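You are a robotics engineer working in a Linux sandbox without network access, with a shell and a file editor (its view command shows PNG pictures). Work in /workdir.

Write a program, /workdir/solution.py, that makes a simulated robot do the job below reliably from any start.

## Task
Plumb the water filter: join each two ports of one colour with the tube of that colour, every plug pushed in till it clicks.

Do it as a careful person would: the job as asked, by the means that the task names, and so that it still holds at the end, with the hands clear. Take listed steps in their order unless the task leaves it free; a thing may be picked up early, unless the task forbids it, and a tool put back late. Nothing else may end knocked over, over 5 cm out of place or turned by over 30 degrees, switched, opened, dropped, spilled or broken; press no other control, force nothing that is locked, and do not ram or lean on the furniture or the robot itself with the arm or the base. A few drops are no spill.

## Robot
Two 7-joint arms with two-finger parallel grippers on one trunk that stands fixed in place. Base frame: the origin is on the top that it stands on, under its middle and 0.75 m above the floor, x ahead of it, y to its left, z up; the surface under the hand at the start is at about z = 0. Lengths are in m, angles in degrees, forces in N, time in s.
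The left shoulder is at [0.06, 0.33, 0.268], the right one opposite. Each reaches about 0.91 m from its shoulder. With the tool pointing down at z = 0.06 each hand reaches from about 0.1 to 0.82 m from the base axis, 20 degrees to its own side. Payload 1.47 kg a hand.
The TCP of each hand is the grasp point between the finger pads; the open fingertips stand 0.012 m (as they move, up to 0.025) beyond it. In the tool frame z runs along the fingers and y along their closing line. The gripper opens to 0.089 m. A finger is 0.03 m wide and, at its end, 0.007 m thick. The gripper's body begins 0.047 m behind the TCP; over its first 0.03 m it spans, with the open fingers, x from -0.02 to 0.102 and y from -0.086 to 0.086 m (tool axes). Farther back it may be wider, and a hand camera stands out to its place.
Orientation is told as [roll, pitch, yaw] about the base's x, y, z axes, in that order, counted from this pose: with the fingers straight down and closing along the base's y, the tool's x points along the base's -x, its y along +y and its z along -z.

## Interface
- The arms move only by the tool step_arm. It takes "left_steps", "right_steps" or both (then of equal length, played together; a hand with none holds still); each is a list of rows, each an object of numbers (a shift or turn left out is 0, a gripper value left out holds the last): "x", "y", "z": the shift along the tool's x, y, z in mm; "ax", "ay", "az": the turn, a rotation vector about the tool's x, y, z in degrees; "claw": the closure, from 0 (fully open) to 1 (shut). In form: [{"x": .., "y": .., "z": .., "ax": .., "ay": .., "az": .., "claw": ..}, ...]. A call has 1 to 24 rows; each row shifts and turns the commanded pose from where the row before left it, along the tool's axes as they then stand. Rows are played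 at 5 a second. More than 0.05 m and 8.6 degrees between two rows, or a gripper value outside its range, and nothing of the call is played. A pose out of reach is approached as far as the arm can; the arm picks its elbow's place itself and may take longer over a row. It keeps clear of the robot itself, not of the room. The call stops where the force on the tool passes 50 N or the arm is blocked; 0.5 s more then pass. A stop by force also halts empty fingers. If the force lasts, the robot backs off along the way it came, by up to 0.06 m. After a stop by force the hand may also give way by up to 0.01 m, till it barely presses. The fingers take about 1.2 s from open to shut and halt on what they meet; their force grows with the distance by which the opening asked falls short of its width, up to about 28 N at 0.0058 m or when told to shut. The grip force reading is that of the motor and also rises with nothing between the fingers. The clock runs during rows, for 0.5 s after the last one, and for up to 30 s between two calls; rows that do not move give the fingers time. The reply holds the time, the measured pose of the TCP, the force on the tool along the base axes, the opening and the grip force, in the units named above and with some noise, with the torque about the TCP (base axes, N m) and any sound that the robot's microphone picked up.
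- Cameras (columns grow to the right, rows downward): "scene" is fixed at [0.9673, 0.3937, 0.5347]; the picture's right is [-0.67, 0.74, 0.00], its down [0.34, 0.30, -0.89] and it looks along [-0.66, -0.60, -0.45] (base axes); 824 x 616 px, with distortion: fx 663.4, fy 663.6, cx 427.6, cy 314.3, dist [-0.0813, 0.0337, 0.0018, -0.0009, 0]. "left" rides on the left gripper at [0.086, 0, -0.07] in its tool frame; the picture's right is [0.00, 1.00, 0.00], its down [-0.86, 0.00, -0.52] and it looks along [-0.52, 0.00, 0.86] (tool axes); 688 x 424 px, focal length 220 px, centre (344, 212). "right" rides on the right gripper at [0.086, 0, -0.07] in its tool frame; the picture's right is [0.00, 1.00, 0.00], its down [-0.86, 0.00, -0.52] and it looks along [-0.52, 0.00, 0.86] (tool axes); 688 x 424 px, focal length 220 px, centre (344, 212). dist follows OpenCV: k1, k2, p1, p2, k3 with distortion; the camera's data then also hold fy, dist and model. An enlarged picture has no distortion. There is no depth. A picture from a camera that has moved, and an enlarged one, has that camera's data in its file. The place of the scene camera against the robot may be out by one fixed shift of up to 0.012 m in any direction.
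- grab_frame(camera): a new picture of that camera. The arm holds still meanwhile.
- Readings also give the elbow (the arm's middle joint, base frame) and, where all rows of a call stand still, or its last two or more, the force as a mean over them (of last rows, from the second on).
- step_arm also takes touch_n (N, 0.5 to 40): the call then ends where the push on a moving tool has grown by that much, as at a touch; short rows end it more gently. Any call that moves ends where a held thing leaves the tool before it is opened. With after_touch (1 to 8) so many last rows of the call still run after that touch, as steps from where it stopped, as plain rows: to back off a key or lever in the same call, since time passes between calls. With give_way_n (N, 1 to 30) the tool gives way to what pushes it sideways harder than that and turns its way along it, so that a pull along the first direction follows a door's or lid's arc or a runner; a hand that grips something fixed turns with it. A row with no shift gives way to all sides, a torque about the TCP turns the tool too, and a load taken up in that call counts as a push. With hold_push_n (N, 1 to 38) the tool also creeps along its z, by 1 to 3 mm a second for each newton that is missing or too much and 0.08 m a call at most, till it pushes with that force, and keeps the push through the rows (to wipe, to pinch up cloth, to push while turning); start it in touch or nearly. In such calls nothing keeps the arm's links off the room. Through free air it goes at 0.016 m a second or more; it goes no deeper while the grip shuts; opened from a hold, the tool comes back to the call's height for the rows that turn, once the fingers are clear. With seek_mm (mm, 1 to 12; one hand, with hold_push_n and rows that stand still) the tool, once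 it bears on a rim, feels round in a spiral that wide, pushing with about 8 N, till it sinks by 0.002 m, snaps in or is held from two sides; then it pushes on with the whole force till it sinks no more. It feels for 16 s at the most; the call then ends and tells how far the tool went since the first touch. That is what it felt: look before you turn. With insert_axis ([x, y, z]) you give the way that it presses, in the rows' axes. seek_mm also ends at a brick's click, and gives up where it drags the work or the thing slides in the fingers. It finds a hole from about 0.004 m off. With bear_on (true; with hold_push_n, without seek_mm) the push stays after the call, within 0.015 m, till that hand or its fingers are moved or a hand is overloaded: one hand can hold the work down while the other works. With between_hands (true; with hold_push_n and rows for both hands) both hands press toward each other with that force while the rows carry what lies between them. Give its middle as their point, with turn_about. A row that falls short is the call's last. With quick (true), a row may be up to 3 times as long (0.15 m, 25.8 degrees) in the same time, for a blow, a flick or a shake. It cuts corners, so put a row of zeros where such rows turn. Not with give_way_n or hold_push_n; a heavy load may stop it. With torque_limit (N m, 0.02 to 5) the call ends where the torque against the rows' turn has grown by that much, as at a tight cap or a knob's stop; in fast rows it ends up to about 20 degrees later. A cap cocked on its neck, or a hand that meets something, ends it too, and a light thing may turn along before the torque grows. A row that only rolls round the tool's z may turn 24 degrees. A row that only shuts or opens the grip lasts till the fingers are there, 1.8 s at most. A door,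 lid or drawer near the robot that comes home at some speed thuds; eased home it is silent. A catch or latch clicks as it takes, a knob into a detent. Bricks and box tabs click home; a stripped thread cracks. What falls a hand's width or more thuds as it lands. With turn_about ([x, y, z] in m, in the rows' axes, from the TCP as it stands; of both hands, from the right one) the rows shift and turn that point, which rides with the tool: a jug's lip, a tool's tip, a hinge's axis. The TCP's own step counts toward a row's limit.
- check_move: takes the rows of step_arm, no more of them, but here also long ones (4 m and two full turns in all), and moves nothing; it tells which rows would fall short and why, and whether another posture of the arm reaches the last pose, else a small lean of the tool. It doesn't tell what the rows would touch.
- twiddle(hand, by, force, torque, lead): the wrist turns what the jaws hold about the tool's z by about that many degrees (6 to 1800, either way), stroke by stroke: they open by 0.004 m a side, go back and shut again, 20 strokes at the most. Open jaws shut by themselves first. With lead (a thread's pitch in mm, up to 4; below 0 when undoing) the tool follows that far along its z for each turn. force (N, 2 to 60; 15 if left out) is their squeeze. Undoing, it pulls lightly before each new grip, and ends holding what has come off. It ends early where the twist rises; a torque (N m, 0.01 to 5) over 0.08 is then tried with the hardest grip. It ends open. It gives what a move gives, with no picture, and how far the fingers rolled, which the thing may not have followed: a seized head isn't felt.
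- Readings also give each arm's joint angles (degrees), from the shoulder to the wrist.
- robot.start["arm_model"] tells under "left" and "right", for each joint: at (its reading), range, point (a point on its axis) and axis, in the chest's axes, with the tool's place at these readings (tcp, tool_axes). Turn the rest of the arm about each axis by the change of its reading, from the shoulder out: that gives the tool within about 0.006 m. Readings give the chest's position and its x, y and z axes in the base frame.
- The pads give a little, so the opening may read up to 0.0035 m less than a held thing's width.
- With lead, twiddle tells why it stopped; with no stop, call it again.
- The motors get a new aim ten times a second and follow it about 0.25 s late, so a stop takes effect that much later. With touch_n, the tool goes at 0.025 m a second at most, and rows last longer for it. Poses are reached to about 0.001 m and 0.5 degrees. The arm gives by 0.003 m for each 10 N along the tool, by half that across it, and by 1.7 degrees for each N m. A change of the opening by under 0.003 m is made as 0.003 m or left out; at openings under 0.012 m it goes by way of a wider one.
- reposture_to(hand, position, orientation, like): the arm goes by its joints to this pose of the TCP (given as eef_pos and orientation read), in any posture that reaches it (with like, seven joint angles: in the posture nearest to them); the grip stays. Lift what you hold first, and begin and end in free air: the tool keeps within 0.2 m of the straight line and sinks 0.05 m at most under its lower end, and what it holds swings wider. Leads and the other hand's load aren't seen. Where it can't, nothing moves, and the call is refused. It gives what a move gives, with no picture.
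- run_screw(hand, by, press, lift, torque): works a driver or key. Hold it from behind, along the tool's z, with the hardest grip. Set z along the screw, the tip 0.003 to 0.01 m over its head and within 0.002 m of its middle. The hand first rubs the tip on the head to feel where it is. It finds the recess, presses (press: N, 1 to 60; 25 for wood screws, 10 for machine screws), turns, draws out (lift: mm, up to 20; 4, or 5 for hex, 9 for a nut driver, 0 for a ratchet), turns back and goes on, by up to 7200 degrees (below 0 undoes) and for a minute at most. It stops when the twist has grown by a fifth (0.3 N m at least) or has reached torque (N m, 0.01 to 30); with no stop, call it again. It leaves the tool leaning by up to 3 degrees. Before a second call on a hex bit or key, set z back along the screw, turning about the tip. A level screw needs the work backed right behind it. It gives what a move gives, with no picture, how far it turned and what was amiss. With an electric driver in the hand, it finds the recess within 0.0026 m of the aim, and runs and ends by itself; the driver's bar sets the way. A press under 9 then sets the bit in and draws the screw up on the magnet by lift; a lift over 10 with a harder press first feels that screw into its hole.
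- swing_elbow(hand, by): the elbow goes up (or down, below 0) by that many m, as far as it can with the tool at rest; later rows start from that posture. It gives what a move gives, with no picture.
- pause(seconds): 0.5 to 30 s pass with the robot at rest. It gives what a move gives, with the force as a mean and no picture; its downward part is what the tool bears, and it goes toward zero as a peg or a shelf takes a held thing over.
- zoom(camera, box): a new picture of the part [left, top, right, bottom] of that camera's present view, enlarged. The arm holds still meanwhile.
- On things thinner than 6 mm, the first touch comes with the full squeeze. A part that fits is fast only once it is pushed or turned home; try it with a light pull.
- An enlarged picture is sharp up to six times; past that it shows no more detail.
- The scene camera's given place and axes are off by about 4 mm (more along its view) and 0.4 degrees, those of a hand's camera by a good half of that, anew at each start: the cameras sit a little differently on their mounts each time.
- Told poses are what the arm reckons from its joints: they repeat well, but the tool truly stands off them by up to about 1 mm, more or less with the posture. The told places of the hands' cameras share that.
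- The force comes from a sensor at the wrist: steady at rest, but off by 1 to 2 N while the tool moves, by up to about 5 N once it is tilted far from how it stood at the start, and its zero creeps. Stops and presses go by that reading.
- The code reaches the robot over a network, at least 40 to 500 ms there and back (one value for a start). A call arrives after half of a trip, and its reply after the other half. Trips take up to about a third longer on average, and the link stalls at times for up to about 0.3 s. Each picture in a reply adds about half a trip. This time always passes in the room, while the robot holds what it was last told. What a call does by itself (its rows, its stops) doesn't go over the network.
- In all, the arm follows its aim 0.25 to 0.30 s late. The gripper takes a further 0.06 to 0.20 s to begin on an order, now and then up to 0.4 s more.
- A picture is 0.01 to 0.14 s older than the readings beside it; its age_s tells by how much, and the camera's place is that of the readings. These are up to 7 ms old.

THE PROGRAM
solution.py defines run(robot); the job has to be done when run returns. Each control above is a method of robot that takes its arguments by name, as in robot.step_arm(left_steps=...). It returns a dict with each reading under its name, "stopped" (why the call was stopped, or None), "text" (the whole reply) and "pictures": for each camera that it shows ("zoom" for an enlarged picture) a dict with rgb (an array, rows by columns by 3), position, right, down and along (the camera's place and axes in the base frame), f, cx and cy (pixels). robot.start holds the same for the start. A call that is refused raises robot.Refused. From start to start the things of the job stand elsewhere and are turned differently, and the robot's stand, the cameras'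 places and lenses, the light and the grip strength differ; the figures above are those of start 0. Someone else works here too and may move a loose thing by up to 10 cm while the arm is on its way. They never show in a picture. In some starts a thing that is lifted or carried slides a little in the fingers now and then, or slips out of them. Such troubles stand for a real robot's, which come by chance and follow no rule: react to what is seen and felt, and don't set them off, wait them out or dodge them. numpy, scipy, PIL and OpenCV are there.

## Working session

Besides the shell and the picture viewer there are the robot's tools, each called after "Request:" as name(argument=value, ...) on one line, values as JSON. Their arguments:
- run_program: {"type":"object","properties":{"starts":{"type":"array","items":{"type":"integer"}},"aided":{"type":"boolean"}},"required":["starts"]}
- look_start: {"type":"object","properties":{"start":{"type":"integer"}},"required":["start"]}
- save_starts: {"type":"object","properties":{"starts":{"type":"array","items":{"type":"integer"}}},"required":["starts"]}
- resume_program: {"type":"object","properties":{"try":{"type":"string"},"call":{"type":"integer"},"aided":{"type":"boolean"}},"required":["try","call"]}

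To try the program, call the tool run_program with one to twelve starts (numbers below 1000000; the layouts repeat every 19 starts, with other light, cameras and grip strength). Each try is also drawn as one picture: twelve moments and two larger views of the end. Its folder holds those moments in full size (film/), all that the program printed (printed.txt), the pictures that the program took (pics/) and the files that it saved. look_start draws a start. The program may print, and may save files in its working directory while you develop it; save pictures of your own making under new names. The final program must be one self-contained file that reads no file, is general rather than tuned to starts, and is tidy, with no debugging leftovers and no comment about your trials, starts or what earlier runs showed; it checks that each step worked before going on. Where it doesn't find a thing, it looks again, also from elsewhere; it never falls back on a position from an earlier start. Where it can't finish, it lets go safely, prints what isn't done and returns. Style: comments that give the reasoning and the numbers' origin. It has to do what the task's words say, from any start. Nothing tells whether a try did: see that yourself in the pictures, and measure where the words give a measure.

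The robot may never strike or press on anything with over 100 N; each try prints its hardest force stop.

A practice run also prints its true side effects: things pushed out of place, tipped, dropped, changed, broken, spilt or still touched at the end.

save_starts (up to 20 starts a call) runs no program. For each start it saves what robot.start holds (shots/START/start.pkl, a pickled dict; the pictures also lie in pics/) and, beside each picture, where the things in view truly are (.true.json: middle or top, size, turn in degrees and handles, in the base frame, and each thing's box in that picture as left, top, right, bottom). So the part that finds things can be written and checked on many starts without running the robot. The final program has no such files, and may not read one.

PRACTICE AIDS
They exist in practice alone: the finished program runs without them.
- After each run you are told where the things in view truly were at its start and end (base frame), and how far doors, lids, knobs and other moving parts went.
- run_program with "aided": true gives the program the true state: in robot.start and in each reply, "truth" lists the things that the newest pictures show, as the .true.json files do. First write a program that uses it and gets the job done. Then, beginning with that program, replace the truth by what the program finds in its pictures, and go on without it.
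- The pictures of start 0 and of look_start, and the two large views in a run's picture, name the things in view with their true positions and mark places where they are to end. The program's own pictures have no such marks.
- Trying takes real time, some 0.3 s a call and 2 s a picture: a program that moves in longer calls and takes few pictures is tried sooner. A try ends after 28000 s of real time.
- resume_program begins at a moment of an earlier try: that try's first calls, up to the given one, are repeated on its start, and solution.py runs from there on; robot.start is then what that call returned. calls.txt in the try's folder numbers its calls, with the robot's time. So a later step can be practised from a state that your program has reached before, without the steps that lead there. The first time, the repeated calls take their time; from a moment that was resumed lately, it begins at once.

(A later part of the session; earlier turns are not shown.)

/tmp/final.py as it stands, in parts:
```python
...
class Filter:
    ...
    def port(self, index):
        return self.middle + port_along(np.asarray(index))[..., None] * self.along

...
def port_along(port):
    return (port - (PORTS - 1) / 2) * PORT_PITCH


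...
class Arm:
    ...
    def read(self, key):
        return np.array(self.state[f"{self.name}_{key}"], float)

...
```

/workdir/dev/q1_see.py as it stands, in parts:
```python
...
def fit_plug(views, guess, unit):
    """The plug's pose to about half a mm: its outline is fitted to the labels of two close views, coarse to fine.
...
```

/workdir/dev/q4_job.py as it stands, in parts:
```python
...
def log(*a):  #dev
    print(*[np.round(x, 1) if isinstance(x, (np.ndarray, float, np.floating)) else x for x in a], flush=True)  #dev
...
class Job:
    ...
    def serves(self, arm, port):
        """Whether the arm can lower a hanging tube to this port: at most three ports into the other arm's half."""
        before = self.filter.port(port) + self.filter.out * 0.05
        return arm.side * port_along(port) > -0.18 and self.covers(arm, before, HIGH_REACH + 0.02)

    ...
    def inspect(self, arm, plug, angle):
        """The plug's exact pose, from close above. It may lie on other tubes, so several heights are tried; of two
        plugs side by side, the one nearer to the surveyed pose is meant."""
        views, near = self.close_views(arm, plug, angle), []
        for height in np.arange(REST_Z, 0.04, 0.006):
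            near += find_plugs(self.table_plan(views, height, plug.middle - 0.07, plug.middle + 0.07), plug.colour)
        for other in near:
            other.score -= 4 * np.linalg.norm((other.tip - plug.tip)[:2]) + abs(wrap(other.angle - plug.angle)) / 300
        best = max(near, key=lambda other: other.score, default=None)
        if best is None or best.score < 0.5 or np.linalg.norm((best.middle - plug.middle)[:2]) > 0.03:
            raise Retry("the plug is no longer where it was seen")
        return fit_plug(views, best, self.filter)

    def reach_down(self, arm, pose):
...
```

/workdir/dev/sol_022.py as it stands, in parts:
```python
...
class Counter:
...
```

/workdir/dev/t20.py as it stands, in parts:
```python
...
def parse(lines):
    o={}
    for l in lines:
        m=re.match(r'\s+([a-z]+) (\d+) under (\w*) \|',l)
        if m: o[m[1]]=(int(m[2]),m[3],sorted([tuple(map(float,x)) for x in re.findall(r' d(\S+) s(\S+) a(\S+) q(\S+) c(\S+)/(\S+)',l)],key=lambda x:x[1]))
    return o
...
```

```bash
        """Brings the held plug before its port, looks at both once more, and pushes it home. A tip that misses
        rests on the face, where it is seen better; it is aimed again from there."""
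        self.hover(arm, self.facing(port, 0.012))
        self.check_hold(arm)
        self.steady(self.other(arm), port)
        for _ in range(2):
            position, angle, lean = self.facing(port, 0.012)
            above = position * [1, 1, 0] + UP * arm.aim[2]
            arm.move((above, angle, lean), (position + UP * 0.005, angle, lean), step=0.02)
            self.locate_filter([arm.look()])
            for on_face in (False, True):
                self.measure_held(arm, on_face)
                if on_face:
                    arm.move(arm.shifted(self.filter.out * 0.004))
                arm.move(self.facing(port, 0.003), within=0.0008)
                if self.push(arm, port):
                    return
                if port in self.unsure:
                    raise Retry("the stem went in, but no click was heard")
        raise Retry("the stem did not find the port")

    def take_back(self, arm):
        """Lifts a plug that did not go in, and lets the other hand leave the filter."""
        arm.relax()
        self.lift(arm)
        idle = self.other(arm)
        if idle.aim[2] < 0.2:
            idle.move(idle.shifted(UP * 0.05), idle.shifted(UP * 0.18 + self.filter.out * 0.1), self.lookout(idle))

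    def join(self, arm, tube, port):
        """Plugs in the held plug. If that fails it is laid down, to be taken afresh."""
        loose, way, obstacles = len(tube.open) == 2, np.sign(tube.mate(port) - port), self.others(tube)
        if loose:
            # The trailing plug follows the hand's last way to the port by an eighth, which is allowed for.
            out, along = landings(port, tube.mate(port), obstacles)[0][1]
            log("   landing", out * 1000, along * 1000, "crowd", landings(port, tube.mate(port), obstacles)[0][0] * 100)
            self.carry(arm, (max(out, 0.06), port_along(port) + (along - way * TRAIL - port_along(port)) / 0.88))
        try:
            self.insert(arm, port)
            log("   HOME", port)
        except Retry:
            if port not in self.unsure:
                self.take_back(arm)
                if loose:
                    spots = [(0.065, along - way * gap) for gap in np.arange(0.05, 0.14, 0.01)]
                    self.lay_down(arm, min(spots, key=lambda spot: crowding(obstacles, footprint(spot))))
                else:
                    self.set_aside(arm, tube, self.waiting_places(tube)[0][1])
            raise

    def recheck(self, port):
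        """Feels for a plug in a port that is in doubt and, with this fresh grip, pushes it as far as it goes.
        The grip is placed for a plug that stands 5 mm out; if there is none, the port is open again."""
        self.unsure.remove(port)
        arm = min(self.arms, key=lambda arm: (not self.serves(arm, port), -arm.side * port_along(port)))
        log(">> recheck", port, arm.name)

        def plug():
            middle = self.filter.port(port) + self.filter.out * (BODY / 2 + 0.005)
            return Plug(self.colours[port], middle, self.filter.angle)

        arm.grip(OPEN_GAP)
        self.hover(arm, self.grasp_pose(plug(), self.filter.angle))
        self.steady(self.other(arm), port)
        self.grasp(arm, plug(), self.grasp_pose(plug(), self.filter.angle))
        self.joined.discard(port)
        self.check_hold(arm)
        self.push(arm, port)
        self.joined.add(port)
        self.checked.add(port)
        self.unsure.discard(port)

    # -- One round ----------------------------------------------------------------------------------------------------

    def move_tube(self, tube, port):
        """Takes the tube by a plug, to `port` if that can be done and else to a resting place.
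        False if no plug can be taken."""
        options = []
        for plug in tube.plugs:
            for arm in self.arms:
                if self.difficulty(plug) < 1 and self.covers(arm, plug.middle, LOW_REACH + 0.04):
                    cost = self.difficulty(plug) + 0.1 * np.linalg.norm(plug.middle - arm.shoulder)
                    if port == tube.port_for(plug) and self.serves(arm, port):
                        extra, spot = -0.4, None
                    elif len(tube.open) == 1:
                        extra, spot = 1.0, self.waiting_places(tube)[0][1]
                    else:
                        extra, spot = self.resting_place(arm, tube, plug.side)
                    options.append((cost + extra, plug, arm, spot))
        for _, plug, arm, spot in sorted(options, key=lambda option: option[0]):
            angle = self.approach(arm, plug, 0, self.grasp_pose)
            if angle is not None:
                log(">>", self.tell(plug), arm.name, f"cost {_:.2f}", "to", port if spot is None else np.array(spot) * 1000)
                self.pick(arm, plug, angle)
                if spot is None:
                    self.join(arm, tube, port)
                else:
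                    self.set_aside(arm, tube, spot)
                return True
        return False

    def uncross(self, tube):
        """Plugs that lie hooked in a V leave room only at their stems. The upper one lifts free; which that is
        doesn't show, so they take turns. False if no stem can be taken."""
        turn = (-1) ** sum(colour == tube.colour for colour, _ in self.rests)
        for plug in sorted(tube.plugs, key=lambda plug: turn * plug.side):
            if len(tube.open) < 2 or plug.stem_clutter > 0.1 or plug.score < 0.8 or self.failed(plug) > 1:
                continue
            arms = [arm for arm in self.arms if self.covers(arm, plug.middle, LOW_REACH)]
            for arm in sorted(arms, key=lambda arm: self.resting_place(arm, tube, plug.side)[0]):
                angle = self.approach(arm, plug, 0, self.stem_pose)
                if angle is not None:
                    out, along = self.resting_place(arm, tube, plug.side)[1]
                    log(">> stem", self.tell(plug), arm.name, "to", out * 1000, along * 1000)
                    self.failures.append(plug)
                    seen = self.inspect(arm, plug, angle)
                    log("   close", self.tell(seen), "z", seen.middle[2] * 1000, "pitch", seen.pitch)
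                    self.pinch(arm, self.stem_pose(seen, angle + wrap(seen.angle - plug.angle)), 0.0135)
                    self.lift(arm)
                    self.set_aside(arm, tube, (max(out, 0.085), along))
                    return True
        return False

    def take_stretch(self, tube, near):
        """Closes the fingers on the tube itself, near that point; gives the arm and the piece that it holds."""
        plan = min(self.plans, key=lambda plan: abs(plan.points[..., 1].mean() - near[1]))
        stretch = find_stretch(plan, tube.colour, near, [other.middle for other in self.failures])
        if stretch is None:
            raise Retry(f"the {COLOURS[tube.colour]} tube is not seen")
        self.failures.append(stretch)
        stretch.angle += 180 * (stretch.back @ (stretch.middle - near) < 0)
        arms = sorted(self.arms, key=lambda arm: np.linalg.norm(stretch.middle - arm.shoulder))
        ways = ((arm, self.approach(arm, stretch, turn, self.grasp_pose)) for turn in (0, 180) for arm in arms
                if self.covers(arm, stretch.middle, LOW_REACH + 0.04))
        arm, angle = next((way for way in ways if way[1] is not None), (None, None))
        if arm is None:
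            raise Retry("that piece of the tube can't be reached")
        log(">> tug", self.tell(stretch), arm.name)
        # Its height is that of the plane on which the two close views agree best.
        views = self.close_views(arm, stretch, angle)
        plans = (self.table_plan(views, height, stretch.middle - 0.04, stretch.middle + 0.04)
                 for height in np.arange(TUBE_R, 0.045, 0.004))
        pieces = filter(None, (find_stretch(plan, tube.colour, stretch.middle) for plan in plans))
        seen = max(pieces, key=lambda piece: piece.score, default=None)
        if seen is None:
            raise Retry("the tube is no longer where it was seen")
        log("   close", self.tell(seen), "z", seen.middle[2] * 1000)
        height = max(seen.middle[2] - 0.012, 0.0) + FINGERTIP + 0.001
        self.pinch(arm, (seen.middle * [1, 1, 0] + UP * height, angle + wrap(2 * (seen.angle - angle)) / 2, 0.0), 0.016)
        self.failures.pop()
        return arm, seen

    def drag(self, arm, tube, piece, behind):
        """Pulls the free plug of a half-joined tube, held `behind` m behind it, along the table to a waiting place.
        From anywhere else the tube would spring back. The pull stays well under the 9 N that a latch holds."""
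        unit, obstacles, options = self.filter, self.others(tube), []
        for cost, (out, along) in self.waiting_places(tube):
            skew = splay(along - tube.anchor)
            goal = np.array([out + 0.01, along]) + behind * heading(skew)[:2]
            way = np.linspace(unit.flat(piece.middle), goal, 6)[2:]
            options.append((cost + crowding(obstacles, way), along, skew, goal))
        _, along, skew, goal = min(options, key=lambda option: option[0])
        self.rests.append((tube.colour, along))
        turn = np.clip(wrap(2 * (unit.angle + skew - piece.angle)) / 2, -30, 30)
        log("   shift to", along * 1000, goal * 1000, "turn", turn, "cost", _ * 100)
        arm.move(arm.shifted(UP * 0.004))
        self.rig.play({arm: arm.plan([(unit.place(*goal, arm.aim[2]), arm.angle + turn, 0.0)], 0.004)}, touch_n=5.0)
        arm.feel(UP * (FINGERTIP + 0.001 - arm.aim[2]), 3.0, creep=0.003)
        arm.grip(OPEN_GAP)

    def tug(self, tube):
        """Moves a tube by the tube itself when the fingers can't get at a plug."""
        if not len(tube.cells):
            raise Retry(f"the {COLOURS[tube.colour]} tube is not seen")
        plug = min(tube.plugs, key=self.difficulty, default=None)
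        near = plug.middle if plug else self.filter.place(*tube.free_end(), 0.0)
        arm, piece = self.take_stretch(tube, near)
        behind = np.linalg.norm((piece.middle - near)[:2])
        if len(tube.open) == 2:
            out, along = self.resting_place(arm, tube, plug.side if plug else 1)[1]
            self.lift(arm)
            log("   shift to", out * 1000, along * 1000)
            self.set_aside(arm, tube, (min(out + behind, 0.18), along))
        else:
            self.drag(arm, tube, piece, min(behind, 0.1))

    def advance(self):
        """Hands clear, a fresh survey, and one plug or tube handled."""
        self.withdraw()
        if not self.prepared:
            self.prepare()
        self.survey()
        if len(self.joined) == PORTS:
            self.look_over()
        if self.unsure:
            self.recheck(min(self.unsure))
        elif len(self.joined) < PORTS:
            tube, port = self.next_tube()
            if not (self.move_tube(tube, port) or self.uncross(tube)):
                self.tug(tube)
        else:
            self.finished = True

    def attempt(self, step):
        """Whatever breaks off a step, be it a picture that makes no sense, the hands must still end empty and clear."""
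        try:
            step()
        except Exception as trouble:
            if not isinstance(trouble, (Retry, Blocked)): import traceback, sys; traceback.print_exc(file=sys.stdout); log("!! CRASH")  #dev
            log("!!", trouble)
            print(f"Setback at {self.state['clock']:.0f} s: {trouble}")
            self.setbacks += 1
            return False
        return True

    def plumb(self):
        idle = most = 0
        while idle < PATIENCE and not self.finished:
            self.attempt(self.advance)
            idle = 0 if len(self.joined) > most else idle + 1
            most = max(most, len(self.joined))
        if not any(self.attempt(self.withdraw) for _ in range(3)):
            print("Not done: the hands are not clear.")
        for port in sorted(set(range(PORTS)) - (self.joined - self.unsure)):
            colour = "" if self.colours is None else f" ({COLOURS[self.colours[port]]})"
            print(f"Not done: port {port + 1} from the robot's right{colour} has no plug clicked in.")
        if self.finished:
            print(f"All {PORTS} plugs are in.")
        log("joined", len(self.joined), sorted(self.joined), "t", self.state["clock"], "elbows", [int(1000 * a.back) for a in self.arms], "wide", int(1000 * self.rig.wide))


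def run(robot):
    Job(robot).plumb()
EOF
cat > dev/strip.py <<'EOF'
"""Builds the final solution.py: the sources without their logging."""
import re, sys
out = []
for name in ("q1_see", "q2_arm", "q3_plan", "q4_job"):
    for line in open(f"/workdir/dev/{name}.py"):
        if line.rstrip().endswith("#dev") or re.match(r"\s*log\(", line):
            continue
        out.append(line)
text = "".join(out)
open(sys.argv[1] if len(sys.argv) > 1 else "/workdir/solution.py", "w").write(text)
compile(text, "solution.py", "exec")
for i, line in enumerate(out, 1):
    if len(line.rstrip("\n")) > 120:
        print("long", i, len(line), line[:60])
print(len(out), "lines")
EOF
python3 dev/strip.py /tmp/final.py; python3 -m pyflakes /tmp/final.py; python3 -m pycodestyle --max-line-length=120 /tmp/final.py | head; sh dev/build.sh; cat dev/t15.py dev/t20.py dev/x2.py
```

```text
1605 lines
import sys; sys.path.insert(0,'dev')
from ld import *
import ld, t14, sol_tmp as O
np.set_printoptions(precision=1,suppress=True,linewidth=200)
def insp(M,files,arm,run,u,c,d,s,a):
    vs=[]
    for f in files:
        j=pic(f); j['rgb']=np.array(Image.open(f).convert('RGB')); vs.append(M.View(j,*cal(run)[arm]))
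    job=M.Job.__new__(M.Job); job.filter=M.Filter(*u); job.tubes=[]; job.joined=set(); job.close_views=lambda *a: vs
    M.log=lambda *a:None
    p=M.Plug(c,job.filter.place(d,s,M.REST_Z),u[2]+a)
    try: return job.inspect(None,p,0)
    except M.Retry: return None
for run in sys.argv[1:]:
    res=[]
    for l in open(run+'/log.txt'):
        m=re.match(r'   filter \[(.*?)\] (\S+) \[\d+, \d+\]',l)
        if m: x=[float(t) for t in m[1].split()]; u=(x[0]/1000,x[1]/1000,float(m[2]))
        m=re.match(r't=\d+ call (\d+)',l)
        if m: call=int(m[1])
        m=re.match(r'>> (?:stem )?(\w) d(\S+) s(\S+) a(\S+) q\S+ (left|right)',l)
        if m:
            f=t14.bycall(run,call+1); n=int(f.split('/')[-1].split('_')[0])
            g=[h for k in (1,2,3,4) for h in glob.glob(f'{run}/pics/{n+k:03d}_zoom.png')][0]
            A,B=(insp(M,[f,g],m[5],run,u,'roygbp'.index(m[1]),float(m[2])/1000,float(m[3])/1000,float(m[4])) for M in (O,S))
            if A is None or B is None or np.linalg.norm(A.middle-B.middle)>.0012 or abs(A.score-B.score)>.08:
                print('  ',run[-2:],call,m[1],*[p and (np.round(p.middle*1000,1),round(p.angle),round(p.pitch),round(p.score,2)) for p in (A,B)])
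            if A and B: res.append((A.score,B.score,np.linalg.norm(A.middle-B.middle)*1000))
    print(run,len(res),np.round(np.mean(res,0),3).tolist(),np.round(np.min(res,0),2).tolist(),flush=True)
# survey regression: logged lines vs the present code
import sys,io,contextlib; sys.path.insert(0,'dev')
from t17 import *
def parse(lines):
    o={}
    for l in lines:
        m=re.match(r'\s+([a-z]+) (\d+) under (\w*) \|',l)
        if m: o[m[1]]=(int(m[2]),m[3],sorted([tuple(map(float,x)) for x in re.findall(r' d(\S+) s(\S+) a(\S+) q(\S+) c(\S+)/(\S+)',l)],key=lambda x:x[1]))
    return o
for run in sys.argv[1:]:
    T=open(run+'/log.txt').read(); R=[];Q=[]
    for job,vs in replay(run):
        t=job.state['clock']; old=parse(T.split(f't={t} call')[1].split('\n')[1:7])
        b=io.StringIO()
        with contextlib.redirect_stdout(b): job.survey()
        new=parse(b.getvalue().split('\n'))
        for c in old:
            if c not in new: continue
            a,n=old[c],new[c]; R.append(n[0]/max(a[0],1))
            if len(a[2])==len(n[2]): Q+=[(y[3]-x[3],y[4]-x[4]) for x,y in zip(a[2],n[2])]
            if len(a[2])>len(n[2]) or R[-1]<.75 or a[1]!=n[1] or any(abs(x[4]-y[4])>.1 or abs(x[3]-y[3])>.08 for x,y in zip(a[2],n[2]) if len(a[2])==len(n[2])): print('  ',t,c,a,'->',n)
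    print(run,'cells',np.round([np.min(R),np.mean(R)],2).tolist(),'dq,dc',np.round(np.mean(Q,0),3).tolist(),flush=True)
def restore(robot, fix, bal, unit, bench, joined):
    job = Job(robot); job.prepared = True
    for arm, f, b in zip(job.arms, fix, bal): arm.fix, arm.balance = np.array(f), np.array(b, np.float32)
    job.filter = Filter(*unit); job.colours = np.array(['roygbp'.index(c) for c in 'oyygorbgrpbp'])
    job.bench = np.array([job.filter.place(0.1, e, 0.0) for e in (bench[1] - 0.27, bench[0])]); job.seam = job.filter.place(0.1, bench[1], 0.0)
    job.joined = set(joined)
    return job
python3.13: No module named pyflakes
python3.13: No module named pycodestyle
```

```bash
cd /workdir && python3 - <<'EOF'
import re
p='dev/q4_job.py'; s=open(p).read()
s=s.replace("""        arm = min(self.arms, key=lambda arm: (not self.serves(arm, port), -arm.side * port_along(port)))
""","""        arms = [arm for arm in self.arms if self.serves(arm, port)] or self.arms
        arm = min(arms, key=lambda arm: np.linalg.norm(self.filter.port(port) - arm.shoulder))
""")
open(p,'w').write(s)
EOF
cat > dev/lint.py <<'EOF'
import ast,sys,symtable,builtins,re,collections
src=open(sys.argv[1]).read(); tree=ast.parse(src)
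top=symtable.symtable(src,'s','exec'); G={s.get_name() for s in top.get_symbols() if s.is_assigned() or s.is_imported()}
def walk(t):
    for s in t.get_symbols():
        if s.is_global() and s.is_referenced() and s.get_name() not in G and not hasattr(builtins,s.get_name()): print('undefined',s.get_name(),t.get_name())
    for c in t.get_children(): walk(c)
walk(top)
words=collections.Counter()
for n in ast.walk(tree):
    if isinstance(n,ast.Name) and isinstance(n.ctx,ast.Load): words[n.id]+=1
    if isinstance(n,ast.Attribute) and isinstance(n.ctx,ast.Load): words[n.attr]+=1
defs=set(G); attrs=set()
for n in ast.walk(tree):
    if isinstance(n,ast.FunctionDef): defs.add(n.name)
    if isinstance(n,ast.Attribute) and isinstance(n.ctx,ast.Store): defs.add(n.attr)
print('unused',sorted(d for d in defs if not words[d]))
for f in ast.walk(tree):
    if isinstance(f,ast.FunctionDef):
        st={n.id for n in ast.walk(f) if isinstance(n,ast.Name) and isinstance(n.ctx,ast.Store)}|{a.arg for a in f.args.args}
        ld={n.id for n in ast.walk(f) if isinstance(n,ast.Name) and isinstance(n.ctx,ast.Load)}
        if st-ld-{'_'}: print('unused local',f.name,st-ld-{'_'})
own={'self','arm','view','plan','plug','tube','unit','other','idle','seen','stretch','piece','mate','first','upper','best'}
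import numpy as np
for n in ast.walk(tree):
    if isinstance(n,ast.Attribute) and isinstance(n.ctx,ast.Load):
        b=n.value; name=b.id if isinstance(b,ast.Name) else b.attr if isinstance(b,ast.Attribute) else ''
        if name in own|{'filter','rig'} and n.attr not in defs and not hasattr(np.zeros(1),n.attr): print('attr?',name,n.attr,n.lineno)
EOF
python3 dev/strip.py /tmp/final.py; python3 dev/lint.py /tmp/final.py; sh dev/build.sh; grep -h "^cal" runs/02[12]*/log.txt | cut -c1-20 | sort | uniq -c | sort -k1 -n | awk '{print $3,$4,$5,$6}' | tr '\n' ' '; cat dev/t17.py dev/ld.py; cp dev/sol_022.py /tmp/x.py; ls runs | tail -14
```

```text
1606 lines
unused ['__init__', 'run']
unused local obstacles {'self'}
unused local stem_pose {'self'}
unused local close_looks {'self'}
unused local reach_down {'self'}
attr? seen values 493
[10, 6, 6, 6] [10, 7, 6, 7] [11, 5, 4, 6] [11, 7, 6, 6] [12, 5, 7, 8] [12, 6, 6, 7] [12, 7, 5, 8] [12, 7, 6, 8] [12, 8, 5, 7] [8, 4, 5, 5] [8, 5, 5, 6] [8, 6, 6, 5] [12, 6, 7, 6] [11, 7, 6, 7] [12, 5, 8, 6] [12, 6, 6, 8] [12, 7, 6, 7] [12, 7, 7, 7] [12, 6, 7, 8] [12, 6, 7, 7] # replays surveys offline: run t...
import sys; sys.path.insert(0,'dev')
from ld import *
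import t14, types
np.set_printoptions(precision=1,suppress=True,linewidth=200)
def replay(run,times=None):
    joined=set()
    for l in open(run+'/log.txt'):
        m=re.match(r'   filter \[(.*?)\] (\S+) \[\d+, \d+\]',l)
        if m: x=[float(t) for t in m[1].split()]; u=(x[0]/1000,x[1]/1000,float(m[2]))
        m=re.match(r'(?:   HOME|>> recheck) (\d+)',l)
        if m: joined.add(int(m[1]))
        m=re.match(r't=(\d+) call (\d+)',l)
        if m and (times is None or int(m[1]) in times):
            zs=[int(c.split()[0]) for c in open(run+'/calls.txt') if 'zoom' in c and int(c.split()[0])<=int(m[2])][-4:]
            vs=[view(t14.bycall(run,c),a) for c,a in zip(zs,('left','right')*2)]
            job=S.Job.__new__(S.Job); job.filter=S.Filter(*u); job.tubes=[]; job.joined=set(joined); job.checked=set(); job.unsure=set()
            job.colours=np.array(['roygbp'.index(c) for c in 'oyygorbgrpbp']); job.arms=[]; job.state={'clock':int(m[1])}; job.robot=None
            job.look_down=lambda a: vs[:2] if a<0.2 else vs[2:]
            yield job,vs
if __name__=='__main__':
    for job,vs in replay(sys.argv[1],list(map(int,sys.argv[2:]))):
        job.survey()
        print([(S.COLOURS[t.colour][0],t.free_end()*1000) for t in job.tubes if t.open])
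import sys,json,re,glob
sys.path.insert(0,'/workdir')
import numpy as np, cv2
from PIL import Image
import solution as S
def cal(run):
    out={}
    for l in open(run+'/log.txt'):
        m=re.match(r'(left|right) fix (\[.*?\]) bal (\[.*?\])',l)
        if m: out[m[1]]=(np.array(json.loads(m[2])),np.array(json.loads(m[3]),np.float32))
    return out
def pic(f):
    j=json.load(open(f.replace('.png','.json')))
    return j
def view(f,arm):
    run=f.split('/pics/')[0]; j=pic(f); j['rgb']=np.array(Image.open(f).convert('RGB'))
    return S.View(j,*cal(run)[arm])
PAL=np.array([(255,0,0),(255,140,0),(255,255,0),(0,200,0),(0,80,255),(200,0,255),(255,255,255)],float)
def paint(layers): return np.einsum('kij,kc->ijc',layers,PAL).clip(0,255).astype(np.uint8)
021_start56
022_start57
022_start59
022_start62
022_start63
022_start65
022_start66
022_start67
022_start68
022_start70
022_start73
022_start74
022_start75
023_start62
```

```bash
cd /workdir && python3 - <<'EOF'
p='dev/q4_job.py'; s=open(p).read()
s=s.replace("""        return fit_plug(views, best, self.filter)
""","""        log("   score", best.score * 100)
        return fit_plug(views, best, self.filter)
""")
open(p,'w').write(s)
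EOF
sh dev/build.sh; cat dev/v23/q1_see.py dev/v23/q2_arm.py dev/v23/q3_plan.py dev/v23/q4_job.py > dev/sol_tmp.py; sed -i 's/ or abs(A.score-B.score)>.08//' dev/t15.py
(timeout 550 python3 dev/t15.py runs/022_start57 runs/022_start65 runs/022_start70 > /tmp/r15.txt 2>&1 &) ; timeout 550 python3 dev/t20.py runs/022_start59 runs/022_start66 runs/022_start75 2>&1 | tail -30; sleep 20; cat /tmp/r15.txt
```

```text
runs/022_start59 cells [0.92, 0.99] dq,dc [-0.004, -0.001]
runs/022_start66 cells [0.89, 0.98] dq,dc [-0.003, -0.0]
runs/022_start75 cells [0.88, 0.97] dq,dc [-0.004, -0.001]
runs/022_start57 14 [0.957, 0.0, 0.0] [0.93, 0.0, 0.0]
runs/022_start65 8 [0.943, 0.0, 0.0] [0.9, 0.0, 0.0]
runs/022_start70 17 [0.952, 0.0, 0.0] [0.92, 0.0, 0.0]
```

```bash
cd /workdir && cp solution.py dev/sol_024.py && mkdir -p dev/v24 && cp dev/q*.py dev/v24/
```

```text
(no output)
```

Request:
run_program(starts=[76,77,78,79,80,81,82,83,84,85,86,87])

```text
start 76: the program ran to its end; ended at 1819 s after 1152 calls; force stops 0; side effects: none; picture: runs/024_start76/film.png
truly, at the start (base frame, m): green tube middle [0.634, -0.363, 0.003]; green plug middle [0.533, -0.409, 0.007], turned 99.0 degrees; green plug middle [0.524, -0.35, 0.007], turned 99.0 degrees; red tube middle [0.48, -0.38, 0.01]; red plug middle [0.383, -0.431, 0.007], turned 102.0 degrees; red plug middle [0.371, -0.372, 0.007], turned 102.0 degrees; orange tube middle [0.577, -0.219, 0.005]; orange plug middle [0.466, -0.215, 0.007], turned -75.0 degrees; orange plug middle [0.485, -0.284, 0.007], turned -71.0 degrees; blue tube middle [0.522, -0.081, 0.004]; blue plug middle [0.412, -0.067, 0.007], turned 66.0 degrees; blue plug middle [0.436, -0.011, 0.007], turned 67.0 degrees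; yellow tube middle [0.579, 0.036, 0.004]; yellow plug middle [0.474, 0.014, 0.008], turned -63.0 degrees; yellow plug middle [0.488, -0.02, 0.009], turned -74.0 degrees; purple tube middle [0.5, 0.149, 0.004]
truly, at the end (base frame, m): green tube middle [0.41, -0.212, 0.035]; green plug middle [0.326, -0.329, 0.042], turned 94.0 degrees; green plug middle [0.318, -0.098, 0.042], turned 90.0 degrees; red tube middle [0.417, -0.124, 0.032]; red plug middle [0.322, -0.213, 0.042], turned 94.0 degrees; red plug middle [0.316, -0.04, 0.042], turned 91.0 degrees; orange tube middle [0.416, -0.385, 0.037]; orange plug middle [0.324, -0.272, 0.042], turned -90.0 degrees; orange plug middle [0.333, -0.503, 0.042], turned -86.0 degrees; blue tube middle [0.403, -0.036, 0.035]; blue plug middle [0.32, -0.155, 0.042], turned 94.0 degrees; blue plug middle [0.311, 0.075, 0.042], turned 90.0 degrees; yellow tube middle [0.434, -0.413, 0.028]; yellow plug middle [0.329, -0.388, 0.042], turned -88.0 degrees; yellow plug middle [0.331, -0.446, 0.042], turned -88.0 degrees; purple tube middle [0.414, 0.078, 0.034]
!! the plug has slid in the fingers
!! the plug has slid in the fingers
!! the plug has slid in the fingers
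!! the plug has slid in the fingers
!! the stem did not find the port
!! the stem did not find the port
All 12 plugs are in.
joined 12 [0, 1, 2, 3, 4, 5, 6, 7, 8, 9, 10, 11] t 1818.0 elbows [-75, -66] wide 361

start 77: the program ran to its end; ended at 1174 s after 699 calls; force stops 0; side effects: none; picture: runs/024_start77/film.png
truly, at the start (base frame, m): green tube middle [0.472, -0.36, 0.004]; green plug middle [0.362, -0.374, 0.007], turned 81.0 degrees; green plug middle [0.371, -0.314, 0.007], turned 81.0 degrees; red tube middle [0.473, -0.252, 0.004]; red plug middle [0.365, -0.233, 0.007], turned 64.0 degrees; red plug middle [0.391, -0.179, 0.007], turned 64.0 degrees; orange tube middle [0.52, -0.061, 0.006]; orange plug middle [0.409, -0.061, 0.007], turned 76.0 degrees; orange plug middle [0.427, -0.006, 0.007], turned 76.0 degrees; blue tube middle [0.455, -0.018, 0.004]; blue plug middle [0.347, -0.039, 0.007], turned 85.0 degrees; blue plug middle [0.352, 0.021, 0.007], turned 85.0 degrees; yellow tube middle [0.502, 0.224, 0.009]; yellow plug middle [0.47, 0.118, 0.008], turned 150.0 degrees; yellow plug middle [0.423, 0.15, 0.007], turned 150.0 degrees; purple tube middle [0.484, 0.242, 0.006]
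truly, at the end (base frame, m): green tube middle [0.396, 0.018, 0.033]; green plug middle [0.306, -0.095, 0.042], turned 91.0 degrees; green plug middle [0.31, 0.135, 0.042], turned 87.0 degrees; red tube middle [0.407, 0.106, 0.03]; red plug middle [0.308, 0.02, 0.042], turned 90.0 degrees; red plug middle [0.311, 0.194, 0.042], turned 87.0 degrees; orange tube middle [0.392, -0.154, 0.034]; orange plug middle [0.303, -0.269, 0.042], turned 91.0 degrees; orange plug middle [0.307, -0.039, 0.042], turned 87.0 degrees; blue tube middle [0.398, 0.192, 0.032]; blue plug middle [0.309, 0.079, 0.042], turned 91.0 degrees; blue plug middle [0.312, 0.309, 0.042], turned 87.0 degrees; yellow tube middle [0.409, -0.187, 0.034]; yellow plug middle [0.304, -0.212, 0.042], turned 89.0 degrees; yellow plug middle [0.305, -0.154, 0.042], turned 89.0 degrees; purple tube middle [0.415, 0.307, 0.025]
All 12 plugs are in.
joined 12 [0, 1, 2, 3, 4, 5, 6, 7, 8, 9, 10, 11] t 1173.3 elbows [-73, -72] wide 366

start 78: the program ran to its end; ended at 1205 s after 752 calls; force stops 0; side effects: none; picture: runs/024_start78/film.png
truly, at the start (base frame, m): green tube middle [0.586, -0.145, 0.004]; green plug middle [0.475, -0.154, 0.007], turned 79.0 degrees; green plug middle [0.489, -0.091, 0.007], turned 77.0 degrees; red tube middle [0.474, -0.078, 0.005]; red plug middle [0.371, -0.095, 0.007], turned 91.0 degrees; red plug middle [0.37, -0.035, 0.007], turned 91.0 degrees; orange tube middle [0.53, 0.119, 0.004]; orange plug middle [0.422, 0.103, 0.007], turned 83.0 degrees; orange plug middle [0.429, 0.163, 0.007], turned 83.0 degrees; blue tube middle [0.465, 0.156, 0.006]; blue plug middle [0.357, 0.124, 0.007], turned 86.0 degrees; blue plug middle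 [0.362, 0.17, 0.007], turned 90.0 degrees; yellow tube middle [0.468, 0.239, 0.004]; yellow plug middle [0.36, 0.222, 0.007], turned 83.0 degrees; yellow plug middle [0.367, 0.282, 0.007], turned 83.0 degrees; purple tube middle [0.54, 0.33, 0.004]
truly, at the end (base frame, m): green tube middle [0.403, 0.055, 0.033]; green plug middle [0.32, -0.063, 0.042], turned 94.0 degrees; green plug middle [0.311, 0.167, 0.042], turned 90.0 degrees; red tube middle [0.409, 0.136, 0.03]; red plug middle [0.315, 0.053, 0.042], turned 94.0 degrees; red plug middle [0.308, 0.226, 0.042], turned 91.0 degrees; orange tube middle [0.409, -0.118, 0.034]; orange plug middle [0.327, -0.237, 0.042], turned 94.0 degrees; orange plug middle [0.317, -0.006, 0.042], turned 91.0 degrees; blue tube middle [0.395, 0.235, 0.032]; blue plug middle [0.313, 0.111, 0.042], turned 94.0 degrees; blue plug middle [0.304, 0.341, 0.042], turned 90.0 degrees; yellow tube middle [0.428, -0.148, 0.035]; yellow plug middle [0.324, -0.18, 0.042], turned 92.0 degrees; yellow plug middle [0.322, -0.122, 0.042], turned 92.0 degrees; purple tube middle [0.405, 0.344, 0.023]
All 12 plugs are in.
joined 12 [0, 1, 2, 3, 4, 5, 6, 7, 8, 9, 10, 11] t 1204.7 elbows [-85, -45] wide 393

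start 79: the program ran to its end; ended at 1176 s after 731 calls; force stops 0; side effects: none; picture: runs/024_start79/film.png
truly, at the start (base frame, m): green tube middle [0.578, -0.249, 0.003]; green plug middle [0.483, -0.307, 0.007], turned 106.0 degrees; green plug middle [0.467, -0.249, 0.007], turned 106.0 degrees; red tube middle [0.453, -0.125, 0.006]; red plug middle [0.362, -0.182, 0.007], turned 106.0 degrees; red plug middle [0.344, -0.14, 0.007], turned 111.0 degrees; orange tube middle [0.491, -0.085, 0.005]; orange plug middle [0.381, -0.089, 0.007], turned 76.0 degrees; orange plug middle [0.398, -0.024, 0.007], turned 73.0 degrees; blue tube middle [0.446, 0.065, 0.004]; blue plug middle [0.341, 0.031, 0.007], turned 92.0 degrees; blue plug middle [0.339, 0.091, 0.007], turned 92.0 degrees; yellow tube middle [0.49, 0.147, 0.004]; yellow plug middle [0.38, 0.144, 0.007], turned 76.0 degrees; yellow plug middle [0.395, 0.202, 0.007], turned 76.0 degrees; purple tube middle [0.497, 0.296, 0.004]
truly, at the end (base frame, m): green tube middle [0.389, -0.081, 0.033]; green plug middle [0.302, -0.196, 0.042], turned 92.0 degrees; green plug middle [0.3, 0.035, 0.042], turned 88.0 degrees; red tube middle [0.398, 0.008, 0.03]; red plug middle [0.301, -0.08, 0.042], turned 91.0 degrees; red plug middle [0.3, 0.093, 0.042], turned 89.0 degrees; orange tube middle [0.39, -0.254, 0.033]; orange plug middle [0.303, -0.37, 0.042], turned 92.0 degrees; orange plug middle [0.301, -0.139, 0.042], turned 89.0 degrees; blue tube middle [0.387, 0.093, 0.032]; blue plug middle [0.301, -0.022, 0.042], turned 92.0 degrees; blue plug middle [0.299, 0.209, 0.042], turned 88.0 degrees; yellow tube middle [0.408, -0.284, 0.034]; yellow plug middle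 [0.303, -0.313, 0.042], turned 90.0 degrees; yellow plug middle [0.302, -0.255, 0.042], turned 90.0 degrees; purple tube middle [0.401, 0.209, 0.024]
All 12 plugs are in.
joined 12 [0, 1, 2, 3, 4, 5, 6, 7, 8, 9, 10, 11] t 1175.5 elbows [-67, -82] wide 370

start 80: the program ran to its end; ended at 1191 s after 734 calls; force stops 0; side effects: none; picture: runs/024_start80/film.png
truly, at the start (base frame, m): green tube middle [0.527, -0.286, 0.005]; green plug middle [0.415, -0.279, 0.007], turned 71.0 degrees; green plug middle [0.44, -0.219, 0.007], turned 69.0 degrees; red tube middle [0.436, -0.215, 0.004]; red plug middle [0.328, -0.235, 0.007], turned 84.0 degrees; red plug middle [0.333, -0.175, 0.007], turned 84.0 degrees; orange tube middle [0.426, -0.104, 0.004]; orange plug middle [0.32, -0.134, 0.007], turned 90.0 degrees; orange plug middle [0.32, -0.074, 0.007], turned 90.0 degrees; blue tube middle [0.439, 0.004, 0.004]; blue plug middle [0.331, 0.026, 0.007], turned 63.0 degrees; blue plug middle [0.359, 0.079, 0.007], turned 63.0 degrees; yellow tube middle [0.489, 0.172, 0.004]; yellow plug middle [0.38, 0.184, 0.007], turned 68.0 degrees; yellow plug middle [0.402, 0.24, 0.007], turned 68.0 degrees; purple tube middle [0.455, 0.298, 0.004]
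truly, at the end (base frame, m): green tube middle [0.375, 0.058, 0.033]; green plug middle [0.288, -0.057, 0.042], turned 92.0 degrees; green plug middle [0.287, 0.174, 0.042], turned 88.0 degrees; red tube middle [0.385, 0.146, 0.03]; red plug middle [0.287, 0.059, 0.042], turned 91.0 degrees; red plug middle [0.287, 0.232, 0.042], turned 88.0 degrees; orange tube middle [0.375, -0.115, 0.034]; orange plug middle [0.288, -0.231, 0.042], turned 93.0 degrees; orange plug middle [0.287, 0.0, 0.042], turned 88.0 degrees; blue tube middle [0.374, 0.232, 0.032]; blue plug middle [0.287, 0.117, 0.042], turned 92.0 degrees; blue plug middle [0.287, 0.348, 0.042], turned 88.0 degrees; yellow tube middle [0.393, -0.146, 0.034]; yellow plug middle [0.288, -0.174, 0.042], turned 90.0 degrees; yellow plug middle [0.288, -0.116, 0.042], turned 90.0 degrees; purple tube middle [0.389, 0.347, 0.024]
All 12 plugs are in.
joined 12 [0, 1, 2, 3, 4, 5, 6, 7, 8, 9, 10, 11] t 1190.5 elbows [-106, -80] wide 354

start 81: the program ran to its end; ended at 1281 s after 755 calls; force stops 0; side effects: none; picture: runs/024_start81/film.png
truly, at the start (base frame, m): green tube middle [0.482, -0.237, 0.004]; green plug middle [0.371, -0.238, 0.007], turned 74.0 degrees; green plug middle [0.387, -0.18, 0.007], turned 74.0 degrees; red tube middle [0.474, -0.081, 0.004]; red plug middle [0.372, -0.122, 0.007], turned 96.0 degrees; red plug middle [0.366, -0.062, 0.007], turned 96.0 degrees; orange tube middle [0.516, 0.049, 0.004]; orange plug middle [0.419, -0.001, 0.007], turned 102.0 degrees; orange plug middle [0.406, 0.058, 0.007], turned 102.0 degrees; blue tube middle [0.475, 0.17, 0.004]; blue plug middle [0.367, 0.15, 0.007], turned 85.0 degrees; blue plug middle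 [0.372, 0.21, 0.007], turned 85.0 degrees; yellow tube middle [0.501, 0.285, 0.004]; yellow plug middle [0.399, 0.245, 0.007], turned 96.0 degrees; yellow plug middle [0.393, 0.305, 0.007], turned 96.0 degrees; purple tube middle [0.53, 0.455, 0.004]
truly, at the end (base frame, m): green tube middle [0.388, 0.012, 0.03]; green plug middle [0.292, -0.095, 0.042], turned 88.0 degrees; green plug middle [0.31, 0.135, 0.042], turned 83.0 degrees; red tube middle [0.404, 0.098, 0.024]; red plug middle [0.301, 0.02, 0.042], turned 87.0 degrees; red plug middle [0.315, 0.193, 0.042], turned 84.0 degrees; orange tube middle [0.374, -0.16, 0.033]; orange plug middle [0.278, -0.268, 0.042], turned 88.0 degrees; orange plug middle [0.296, -0.039, 0.042], turned 83.0 degrees; blue tube middle [0.401, 0.185, 0.033]; blue plug middle [0.305, 0.078, 0.042], turned 87.0 degrees; blue plug middle [0.324, 0.308, 0.042], turned 83.0 degrees; yellow tube middle [0.389, -0.192, 0.034]; yellow plug middle [0.282, -0.211, 0.042], turned 85.0 degrees; yellow plug middle [0.287, -0.153, 0.042], turned 85.0 degrees; purple tube middle [0.427, 0.3, 0.032]
!! the stem went in, but no click was heard
!! stopped in row 6 (left hand): the held thing left the tool; the commanded pose is now t
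All 12 plugs are in.
joined 12 [0, 1, 2, 3, 4, 5, 6, 7, 8, 9, 10, 11] t 1280.3 elbows [-64, -104] wide 417

start 82: the program ran to its end; ended at 1261 s after 797 calls; force stops 0; side effects: none; picture: runs/024_start82/film.png
truly, at the start (base frame, m): green tube middle [0.463, -0.232, 0.004]; green plug middle [0.377, -0.3, 0.007], turned 113.0 degrees; green plug middle [0.354, -0.245, 0.007], turned 113.0 degrees; red tube middle [0.489, -0.083, 0.004]; red plug middle [0.394, -0.14, 0.007], turned 105.0 degrees; red plug middle [0.378, -0.083, 0.007], turned 105.0 degrees; orange tube middle [0.523, -0.001, 0.004]; orange plug middle [0.416, -0.025, 0.007], turned 87.0 degrees; orange plug middle [0.42, 0.035, 0.007], turned 87.0 degrees; blue tube middle [0.486, 0.132, 0.004]; blue plug middle [0.383, 0.093, 0.007], turned 95.0 degrees; blue plug middle [0.378, 0.153, 0.007], turned 95.0 degrees; yellow tube middle [0.464, 0.265, 0.004]; yellow plug middle [0.362, 0.239, 0.007], turned 89.0 degrees; yellow plug middle [0.358, 0.264, 0.007], turned 106.0 degrees; purple tube middle [0.511, 0.355, 0.007]
truly, at the end (base frame, m): green tube middle [0.376, 0.057, 0.034]; green plug middle [0.281, -0.053, 0.042], turned 89.0 degrees; green plug middle [0.294, 0.178, 0.042], turned 84.0 degrees; red tube middle [0.39, 0.145, 0.031]; red plug middle [0.288, 0.063, 0.042], turned 88.0 degrees; red plug middle [0.298, 0.236, 0.042], turned 85.0 degrees; orange tube middle [0.364, -0.115, 0.033]; orange plug middle [0.271, -0.226, 0.042], turned 88.0 degrees; orange plug middle [0.284, 0.004, 0.042], turned 85.0 degrees; blue tube middle [0.385, 0.231, 0.034]; blue plug middle [0.291, 0.121, 0.042], turned 89.0 degrees; blue plug middle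 [0.305, 0.352, 0.042], turned 84.0 degrees; yellow tube middle [0.382, -0.145, 0.034]; yellow plug middle [0.275, -0.169, 0.042], turned 87.0 degrees; yellow plug middle [0.278, -0.111, 0.042], turned 87.0 degrees; purple tube middle [0.407, 0.345, 0.027]
!! stopped in row 6 (right hand): the held thing left the tool; the commanded pose is now 
!! stopped in row 6 (right hand): the held thing left the tool; the commanded pose is now 
All 12 plugs are in.
joined 12 [0, 1, 2, 3, 4, 5, 6, 7, 8, 9, 10, 11] t 1260.6 elbows [-82, -109] wide 459

start 83: the program ran to its end; ended at 1337 s after 727 calls; force stops 0; side effects: none; picture: runs/024_start83/film.png
truly, at the start (base frame, m): green tube middle [0.524, -0.262, 0.004]; green plug middle [0.417, -0.236, 0.007], turned 60.0 degrees; green plug middle [0.447, -0.184, 0.007], turned 60.0 degrees; red tube middle [0.532, -0.044, 0.004]; red plug middle [0.45, -0.118, 0.007], turned 116.0 degrees; red plug middle [0.424, -0.064, 0.007], turned 116.0 degrees; orange tube middle [0.446, 0.118, 0.01]; orange plug middle [0.498, 0.023, 0.007], turned -165.0 degrees; orange plug middle [0.464, 0.016, 0.007], turned -153.0 degrees; blue tube middle [0.469, 0.138, 0.004]; blue plug middle [0.362, 0.161, 0.007], turned 63.0 degrees; blue plug middle [0.382, 0.199, 0.007], turned 71.0 degrees; yellow tube middle [0.517, 0.257, 0.004]; yellow plug middle [0.408, 0.243, 0.007], turned 82.0 degrees; yellow plug middle [0.416, 0.302, 0.007], turned 82.0 degrees; purple tube middle [0.481, 0.412, 0.004]
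truly, at the end (base frame, m): green tube middle [0.414, 0.054, 0.033]; green plug middle [0.326, -0.062, 0.042], turned 92.0 degrees; green plug middle [0.325, 0.169, 0.042], turned 88.0 degrees; red tube middle [0.423, 0.141, 0.03]; red plug middle [0.326, 0.053, 0.042], turned 91.0 degrees; red plug middle [0.325, 0.227, 0.042], turned 89.0 degrees; orange tube middle [0.414, -0.121, 0.033]; orange plug middle [0.327, -0.236, 0.042], turned 92.0 degrees; orange plug middle [0.326, -0.005, 0.042], turned 89.0 degrees; blue tube middle [0.412, 0.227, 0.032]; blue plug middle [0.325, 0.112, 0.042], turned 92.0 degrees; blue plug middle [0.324, 0.342, 0.042], turned 88.0 degrees; yellow tube middle [0.432, -0.149, 0.034]; yellow plug middle [0.327, -0.179, 0.042], turned 90.0 degrees; yellow plug middle [0.327, -0.121, 0.042], turned 91.0 degrees; purple tube middle [0.426, 0.342, 0.024]
All 12 plugs are in.
joined 12 [0, 1, 2, 3, 4, 5, 6, 7, 8, 9, 10, 11] t 1336.0 elbows [-57, -49] wide 429

start 84: the program ran to its end; ended at 1453 s after 846 calls; force stops 0; side effects: none; picture: runs/024_start84/film.png
truly, at the start (base frame, m): green tube middle [0.532, -0.287, 0.004]; green plug middle [0.427, -0.252, 0.007], turned 55.0 degrees; green plug middle [0.461, -0.202, 0.007], turned 55.0 degrees; red tube middle [0.588, -0.013, 0.004]; red plug middle [0.478, -0.034, 0.007], turned 85.0 degrees; red plug middle [0.485, 0.027, 0.007], turned 85.0 degrees; orange tube middle [0.492, 0.019, 0.013]; orange plug middle [0.391, -0.017, 0.007], turned 78.0 degrees; orange plug middle [0.404, 0.041, 0.007], turned 78.0 degrees; blue tube middle [0.505, 0.138, 0.007]; blue plug middle [0.404, 0.119, 0.009], turned -69.0 degrees; blue plug middle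 [0.403, 0.146, 0.009], turned -106.0 degrees; yellow tube middle [0.494, 0.247, 0.004]; yellow plug middle [0.395, 0.286, 0.007], turned 52.0 degrees; yellow plug middle [0.418, 0.325, 0.007], turned 59.0 degrees; purple tube middle [0.467, 0.399, 0.004]
truly, at the end (base frame, m): green tube middle [0.411, 0.043, 0.033]; green plug middle [0.322, -0.071, 0.042], turned 92.0 degrees; green plug middle [0.324, 0.159, 0.042], turned 87.0 degrees; red tube middle [0.422, 0.13, 0.03]; red plug middle [0.323, 0.044, 0.042], turned 90.0 degrees; red plug middle [0.325, 0.217, 0.042], turned 87.0 degrees; orange tube middle [0.402, -0.128, 0.033]; orange plug middle [0.319, -0.246, 0.042], turned 92.0 degrees; orange plug middle [0.322, -0.015, 0.042], turned 87.0 degrees; blue tube middle [0.412, 0.217, 0.033]; blue plug middle [0.327, 0.333, 0.042], turned -93.0 degrees; blue plug middle [0.324, 0.102, 0.042], turned -89.0 degrees; yellow tube middle [0.426, -0.162, 0.038]; yellow plug middle [0.32, -0.188, 0.042], turned 89.0 degrees; yellow plug middle [0.321, -0.13, 0.042], turned 90.0 degrees; purple tube middle [0.429, 0.332, 0.027]
!! the plug has slid in the fingers
!! a finger came down on something
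All 12 plugs are in.
joined 12 [0, 1, 2, 3, 4, 5, 6, 7, 8, 9, 10, 11] t 1452.3 elbows [-65, -51] wide 397

start 85: the program ran to its end; ended at 1194 s after 679 calls; force stops 0; side effects: none; picture: runs/024_start85/film.png
truly, at the start (base frame, m): green tube middle [0.559, -0.425, 0.004]; green plug middle [0.45, -0.436, 0.007], turned 80.0 degrees; green plug middle [0.46, -0.377, 0.007], turned 80.0 degrees; red tube middle [0.5, -0.292, 0.004]; red plug middle [0.4, -0.338, 0.007], turned 99.0 degrees; red plug middle [0.391, -0.279, 0.007], turned 99.0 degrees; orange tube middle [0.502, -0.193, 0.004]; orange plug middle [0.393, -0.207, 0.007], turned 81.0 degrees; orange plug middle [0.402, -0.148, 0.007], turned 81.0 degrees; blue tube middle [0.516, -0.062, 0.004]; blue plug middle [0.413, -0.102, 0.007], turned 96.0 degrees; blue plug middle [0.407, -0.043, 0.007], turned 96.0 degrees; yellow tube middle [0.544, 0.037, 0.004]; yellow plug middle [0.436, 0.019, 0.007], turned 83.0 degrees; yellow plug middle [0.443, 0.079, 0.007], turned 83.0 degrees; purple tube middle [0.511, 0.194, 0.004]
truly, at the end (base frame, m): green tube middle [0.392, -0.112, 0.033]; green plug middle [0.296, -0.221, 0.042], turned 88.0 degrees; green plug middle [0.311, 0.009, 0.042], turned 84.0 degrees; red tube middle [0.407, -0.025, 0.03]; red plug middle [0.304, -0.106, 0.042], turned 87.0 degrees; red plug middle [0.315, 0.067, 0.042], turned 85.0 degrees; orange tube middle [0.379, -0.286, 0.033]; orange plug middle [0.285, -0.395, 0.042], turned 88.0 degrees; orange plug middle [0.3, -0.165, 0.042], turned 84.0 degrees; blue tube middle [0.402, 0.061, 0.032]; blue plug middle [0.308, -0.048, 0.042], turned 88.0 degrees; blue plug middle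 [0.323, 0.183, 0.042], turned 84.0 degrees; yellow tube middle [0.395, -0.317, 0.033]; yellow plug middle [0.288, -0.338, 0.042], turned 86.0 degrees; yellow plug middle [0.292, -0.28, 0.042], turned 86.0 degrees; purple tube middle [0.425, 0.176, 0.026]
All 12 plugs are in.
joined 12 [0, 1, 2, 3, 4, 5, 6, 7, 8, 9, 10, 11] t 1193.0 elbows [-25, -104] wide 347

start 86: the program ran to its end; ended at 1160 s after 697 calls; force stops 0; side effects: none; picture: runs/024_start86/film.png
truly, at the start (base frame, m): green tube middle [0.446, -0.388, 0.004]; green plug middle [0.336, -0.397, 0.007], turned 79.0 degrees; green plug middle [0.347, -0.338, 0.007], turned 79.0 degrees; red tube middle [0.554, -0.252, 0.004]; red plug middle [0.445, -0.238, 0.007], turned 67.0 degrees; red plug middle [0.468, -0.183, 0.007], turned 67.0 degrees; orange tube middle [0.467, -0.111, 0.004]; orange plug middle [0.364, -0.149, 0.007], turned 95.0 degrees; orange plug middle [0.359, -0.089, 0.007], turned 95.0 degrees; blue tube middle [0.496, -0.006, 0.004]; blue plug middle [0.391, -0.037, 0.007], turned 89.0 degrees; blue plug middle [0.389, 0.027, 0.007], turned 89.0 degrees; yellow tube middle [0.428, -0.023, 0.01]; yellow plug middle [0.327, -0.01, 0.009], turned -85.0 degrees; yellow plug middle [0.333, 0.016, 0.008], turned -125.0 degrees; purple tube middle [0.529, 0.29, 0.004]
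truly, at the end (base frame, m): green tube middle [0.382, -0.087, 0.033]; green plug middle [0.296, -0.204, 0.042], turned 93.0 degrees; green plug middle [0.291, 0.027, 0.042], turned 89.0 degrees; red tube middle [0.39, 0.002, 0.03]; red plug middle [0.294, -0.088, 0.042], turned 93.0 degrees; red plug middle [0.29, 0.085, 0.042], turned 90.0 degrees; orange tube middle [0.385, -0.261, 0.035]; orange plug middle [0.3, -0.378, 0.042], turned 93.0 degrees; orange plug middle [0.295, -0.147, 0.042], turned 89.0 degrees; blue tube middle [0.377, 0.086, 0.032]; blue plug middle [0.293, -0.03, 0.042], turned 93.0 degrees; blue plug middle [0.288, 0.2, 0.042], turned 89.0 degrees; yellow tube middle [0.404, -0.29, 0.037]; yellow plug middle [0.297, -0.263, 0.042], turned -89.0 degrees; yellow plug middle [0.299, -0.321, 0.042], turned -89.0 degrees; purple tube middle [0.39, 0.203, 0.025]
All 12 plugs are in.
joined 12 [0, 1, 2, 3, 4, 5, 6, 7, 8, 9, 10, 11] t 1158.8 elbows [-69, -89] wide 369

start 87: the program ran to its end; ended at 1212 s after 775 calls; force stops 0; side effects: none; picture: runs/024_start87/film.png
truly, at the start (base frame, m): green tube middle [0.606, -0.344, 0.005]; green plug middle [0.505, -0.397, 0.007], turned 101.0 degrees; green plug middle [0.497, -0.314, 0.007], turned 92.0 degrees; red tube middle [0.552, -0.27, 0.007]; red plug middle [0.45, -0.238, 0.007], turned 54.0 degrees; red plug middle [0.476, -0.186, 0.007], turned 57.0 degrees; orange tube middle [0.566, -0.113, 0.004]; orange plug middle [0.456, -0.117, 0.007], turned 76.0 degrees; orange plug middle [0.47, -0.059, 0.007], turned 76.0 degrees; blue tube middle [0.481, -0.007, 0.004]; blue plug middle [0.371, -0.019, 0.007], turned 80.0 degrees; blue plug middle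 [0.381, 0.04, 0.007], turned 80.0 degrees; yellow tube middle [0.555, 0.118, 0.004]; yellow plug middle [0.452, 0.081, 0.007], turned 94.0 degrees; yellow plug middle [0.447, 0.141, 0.007], turned 94.0 degrees; purple tube middle [0.535, 0.259, 0.004]
truly, at the end (base frame, m): green tube middle [0.411, -0.105, 0.031]; green plug middle [0.318, -0.216, 0.042], turned 90.0 degrees; green plug middle [0.328, 0.014, 0.042], turned 86.0 degrees; red tube middle [0.424, -0.018, 0.03]; red plug middle [0.323, -0.1, 0.042], turned 90.0 degrees; red plug middle [0.33, 0.073, 0.042], turned 87.0 degrees; orange tube middle [0.402, -0.278, 0.028]; orange plug middle [0.311, -0.39, 0.042], turned 90.0 degrees; orange plug middle [0.321, -0.159, 0.042], turned 85.0 degrees; blue tube middle [0.418, 0.07, 0.034]; blue plug middle [0.326, -0.042, 0.042], turned 90.0 degrees; blue plug middle [0.335, 0.188, 0.042], turned 85.0 degrees; yellow tube middle [0.419, -0.309, 0.031]; yellow plug middle [0.313, -0.333, 0.042], turned 88.0 degrees; yellow plug middle [0.316, -0.275, 0.042], turned 88.0 degrees; purple tube middle [0.438, 0.183, 0.033]
!! the stem went in, but no click was heard
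All 12 plugs are in.
joined 12 [0, 1, 2, 3, 4, 5, 6, 7, 8, 9, 10, 11] t 1211.4 elbows [-34, -68] wide 353
```

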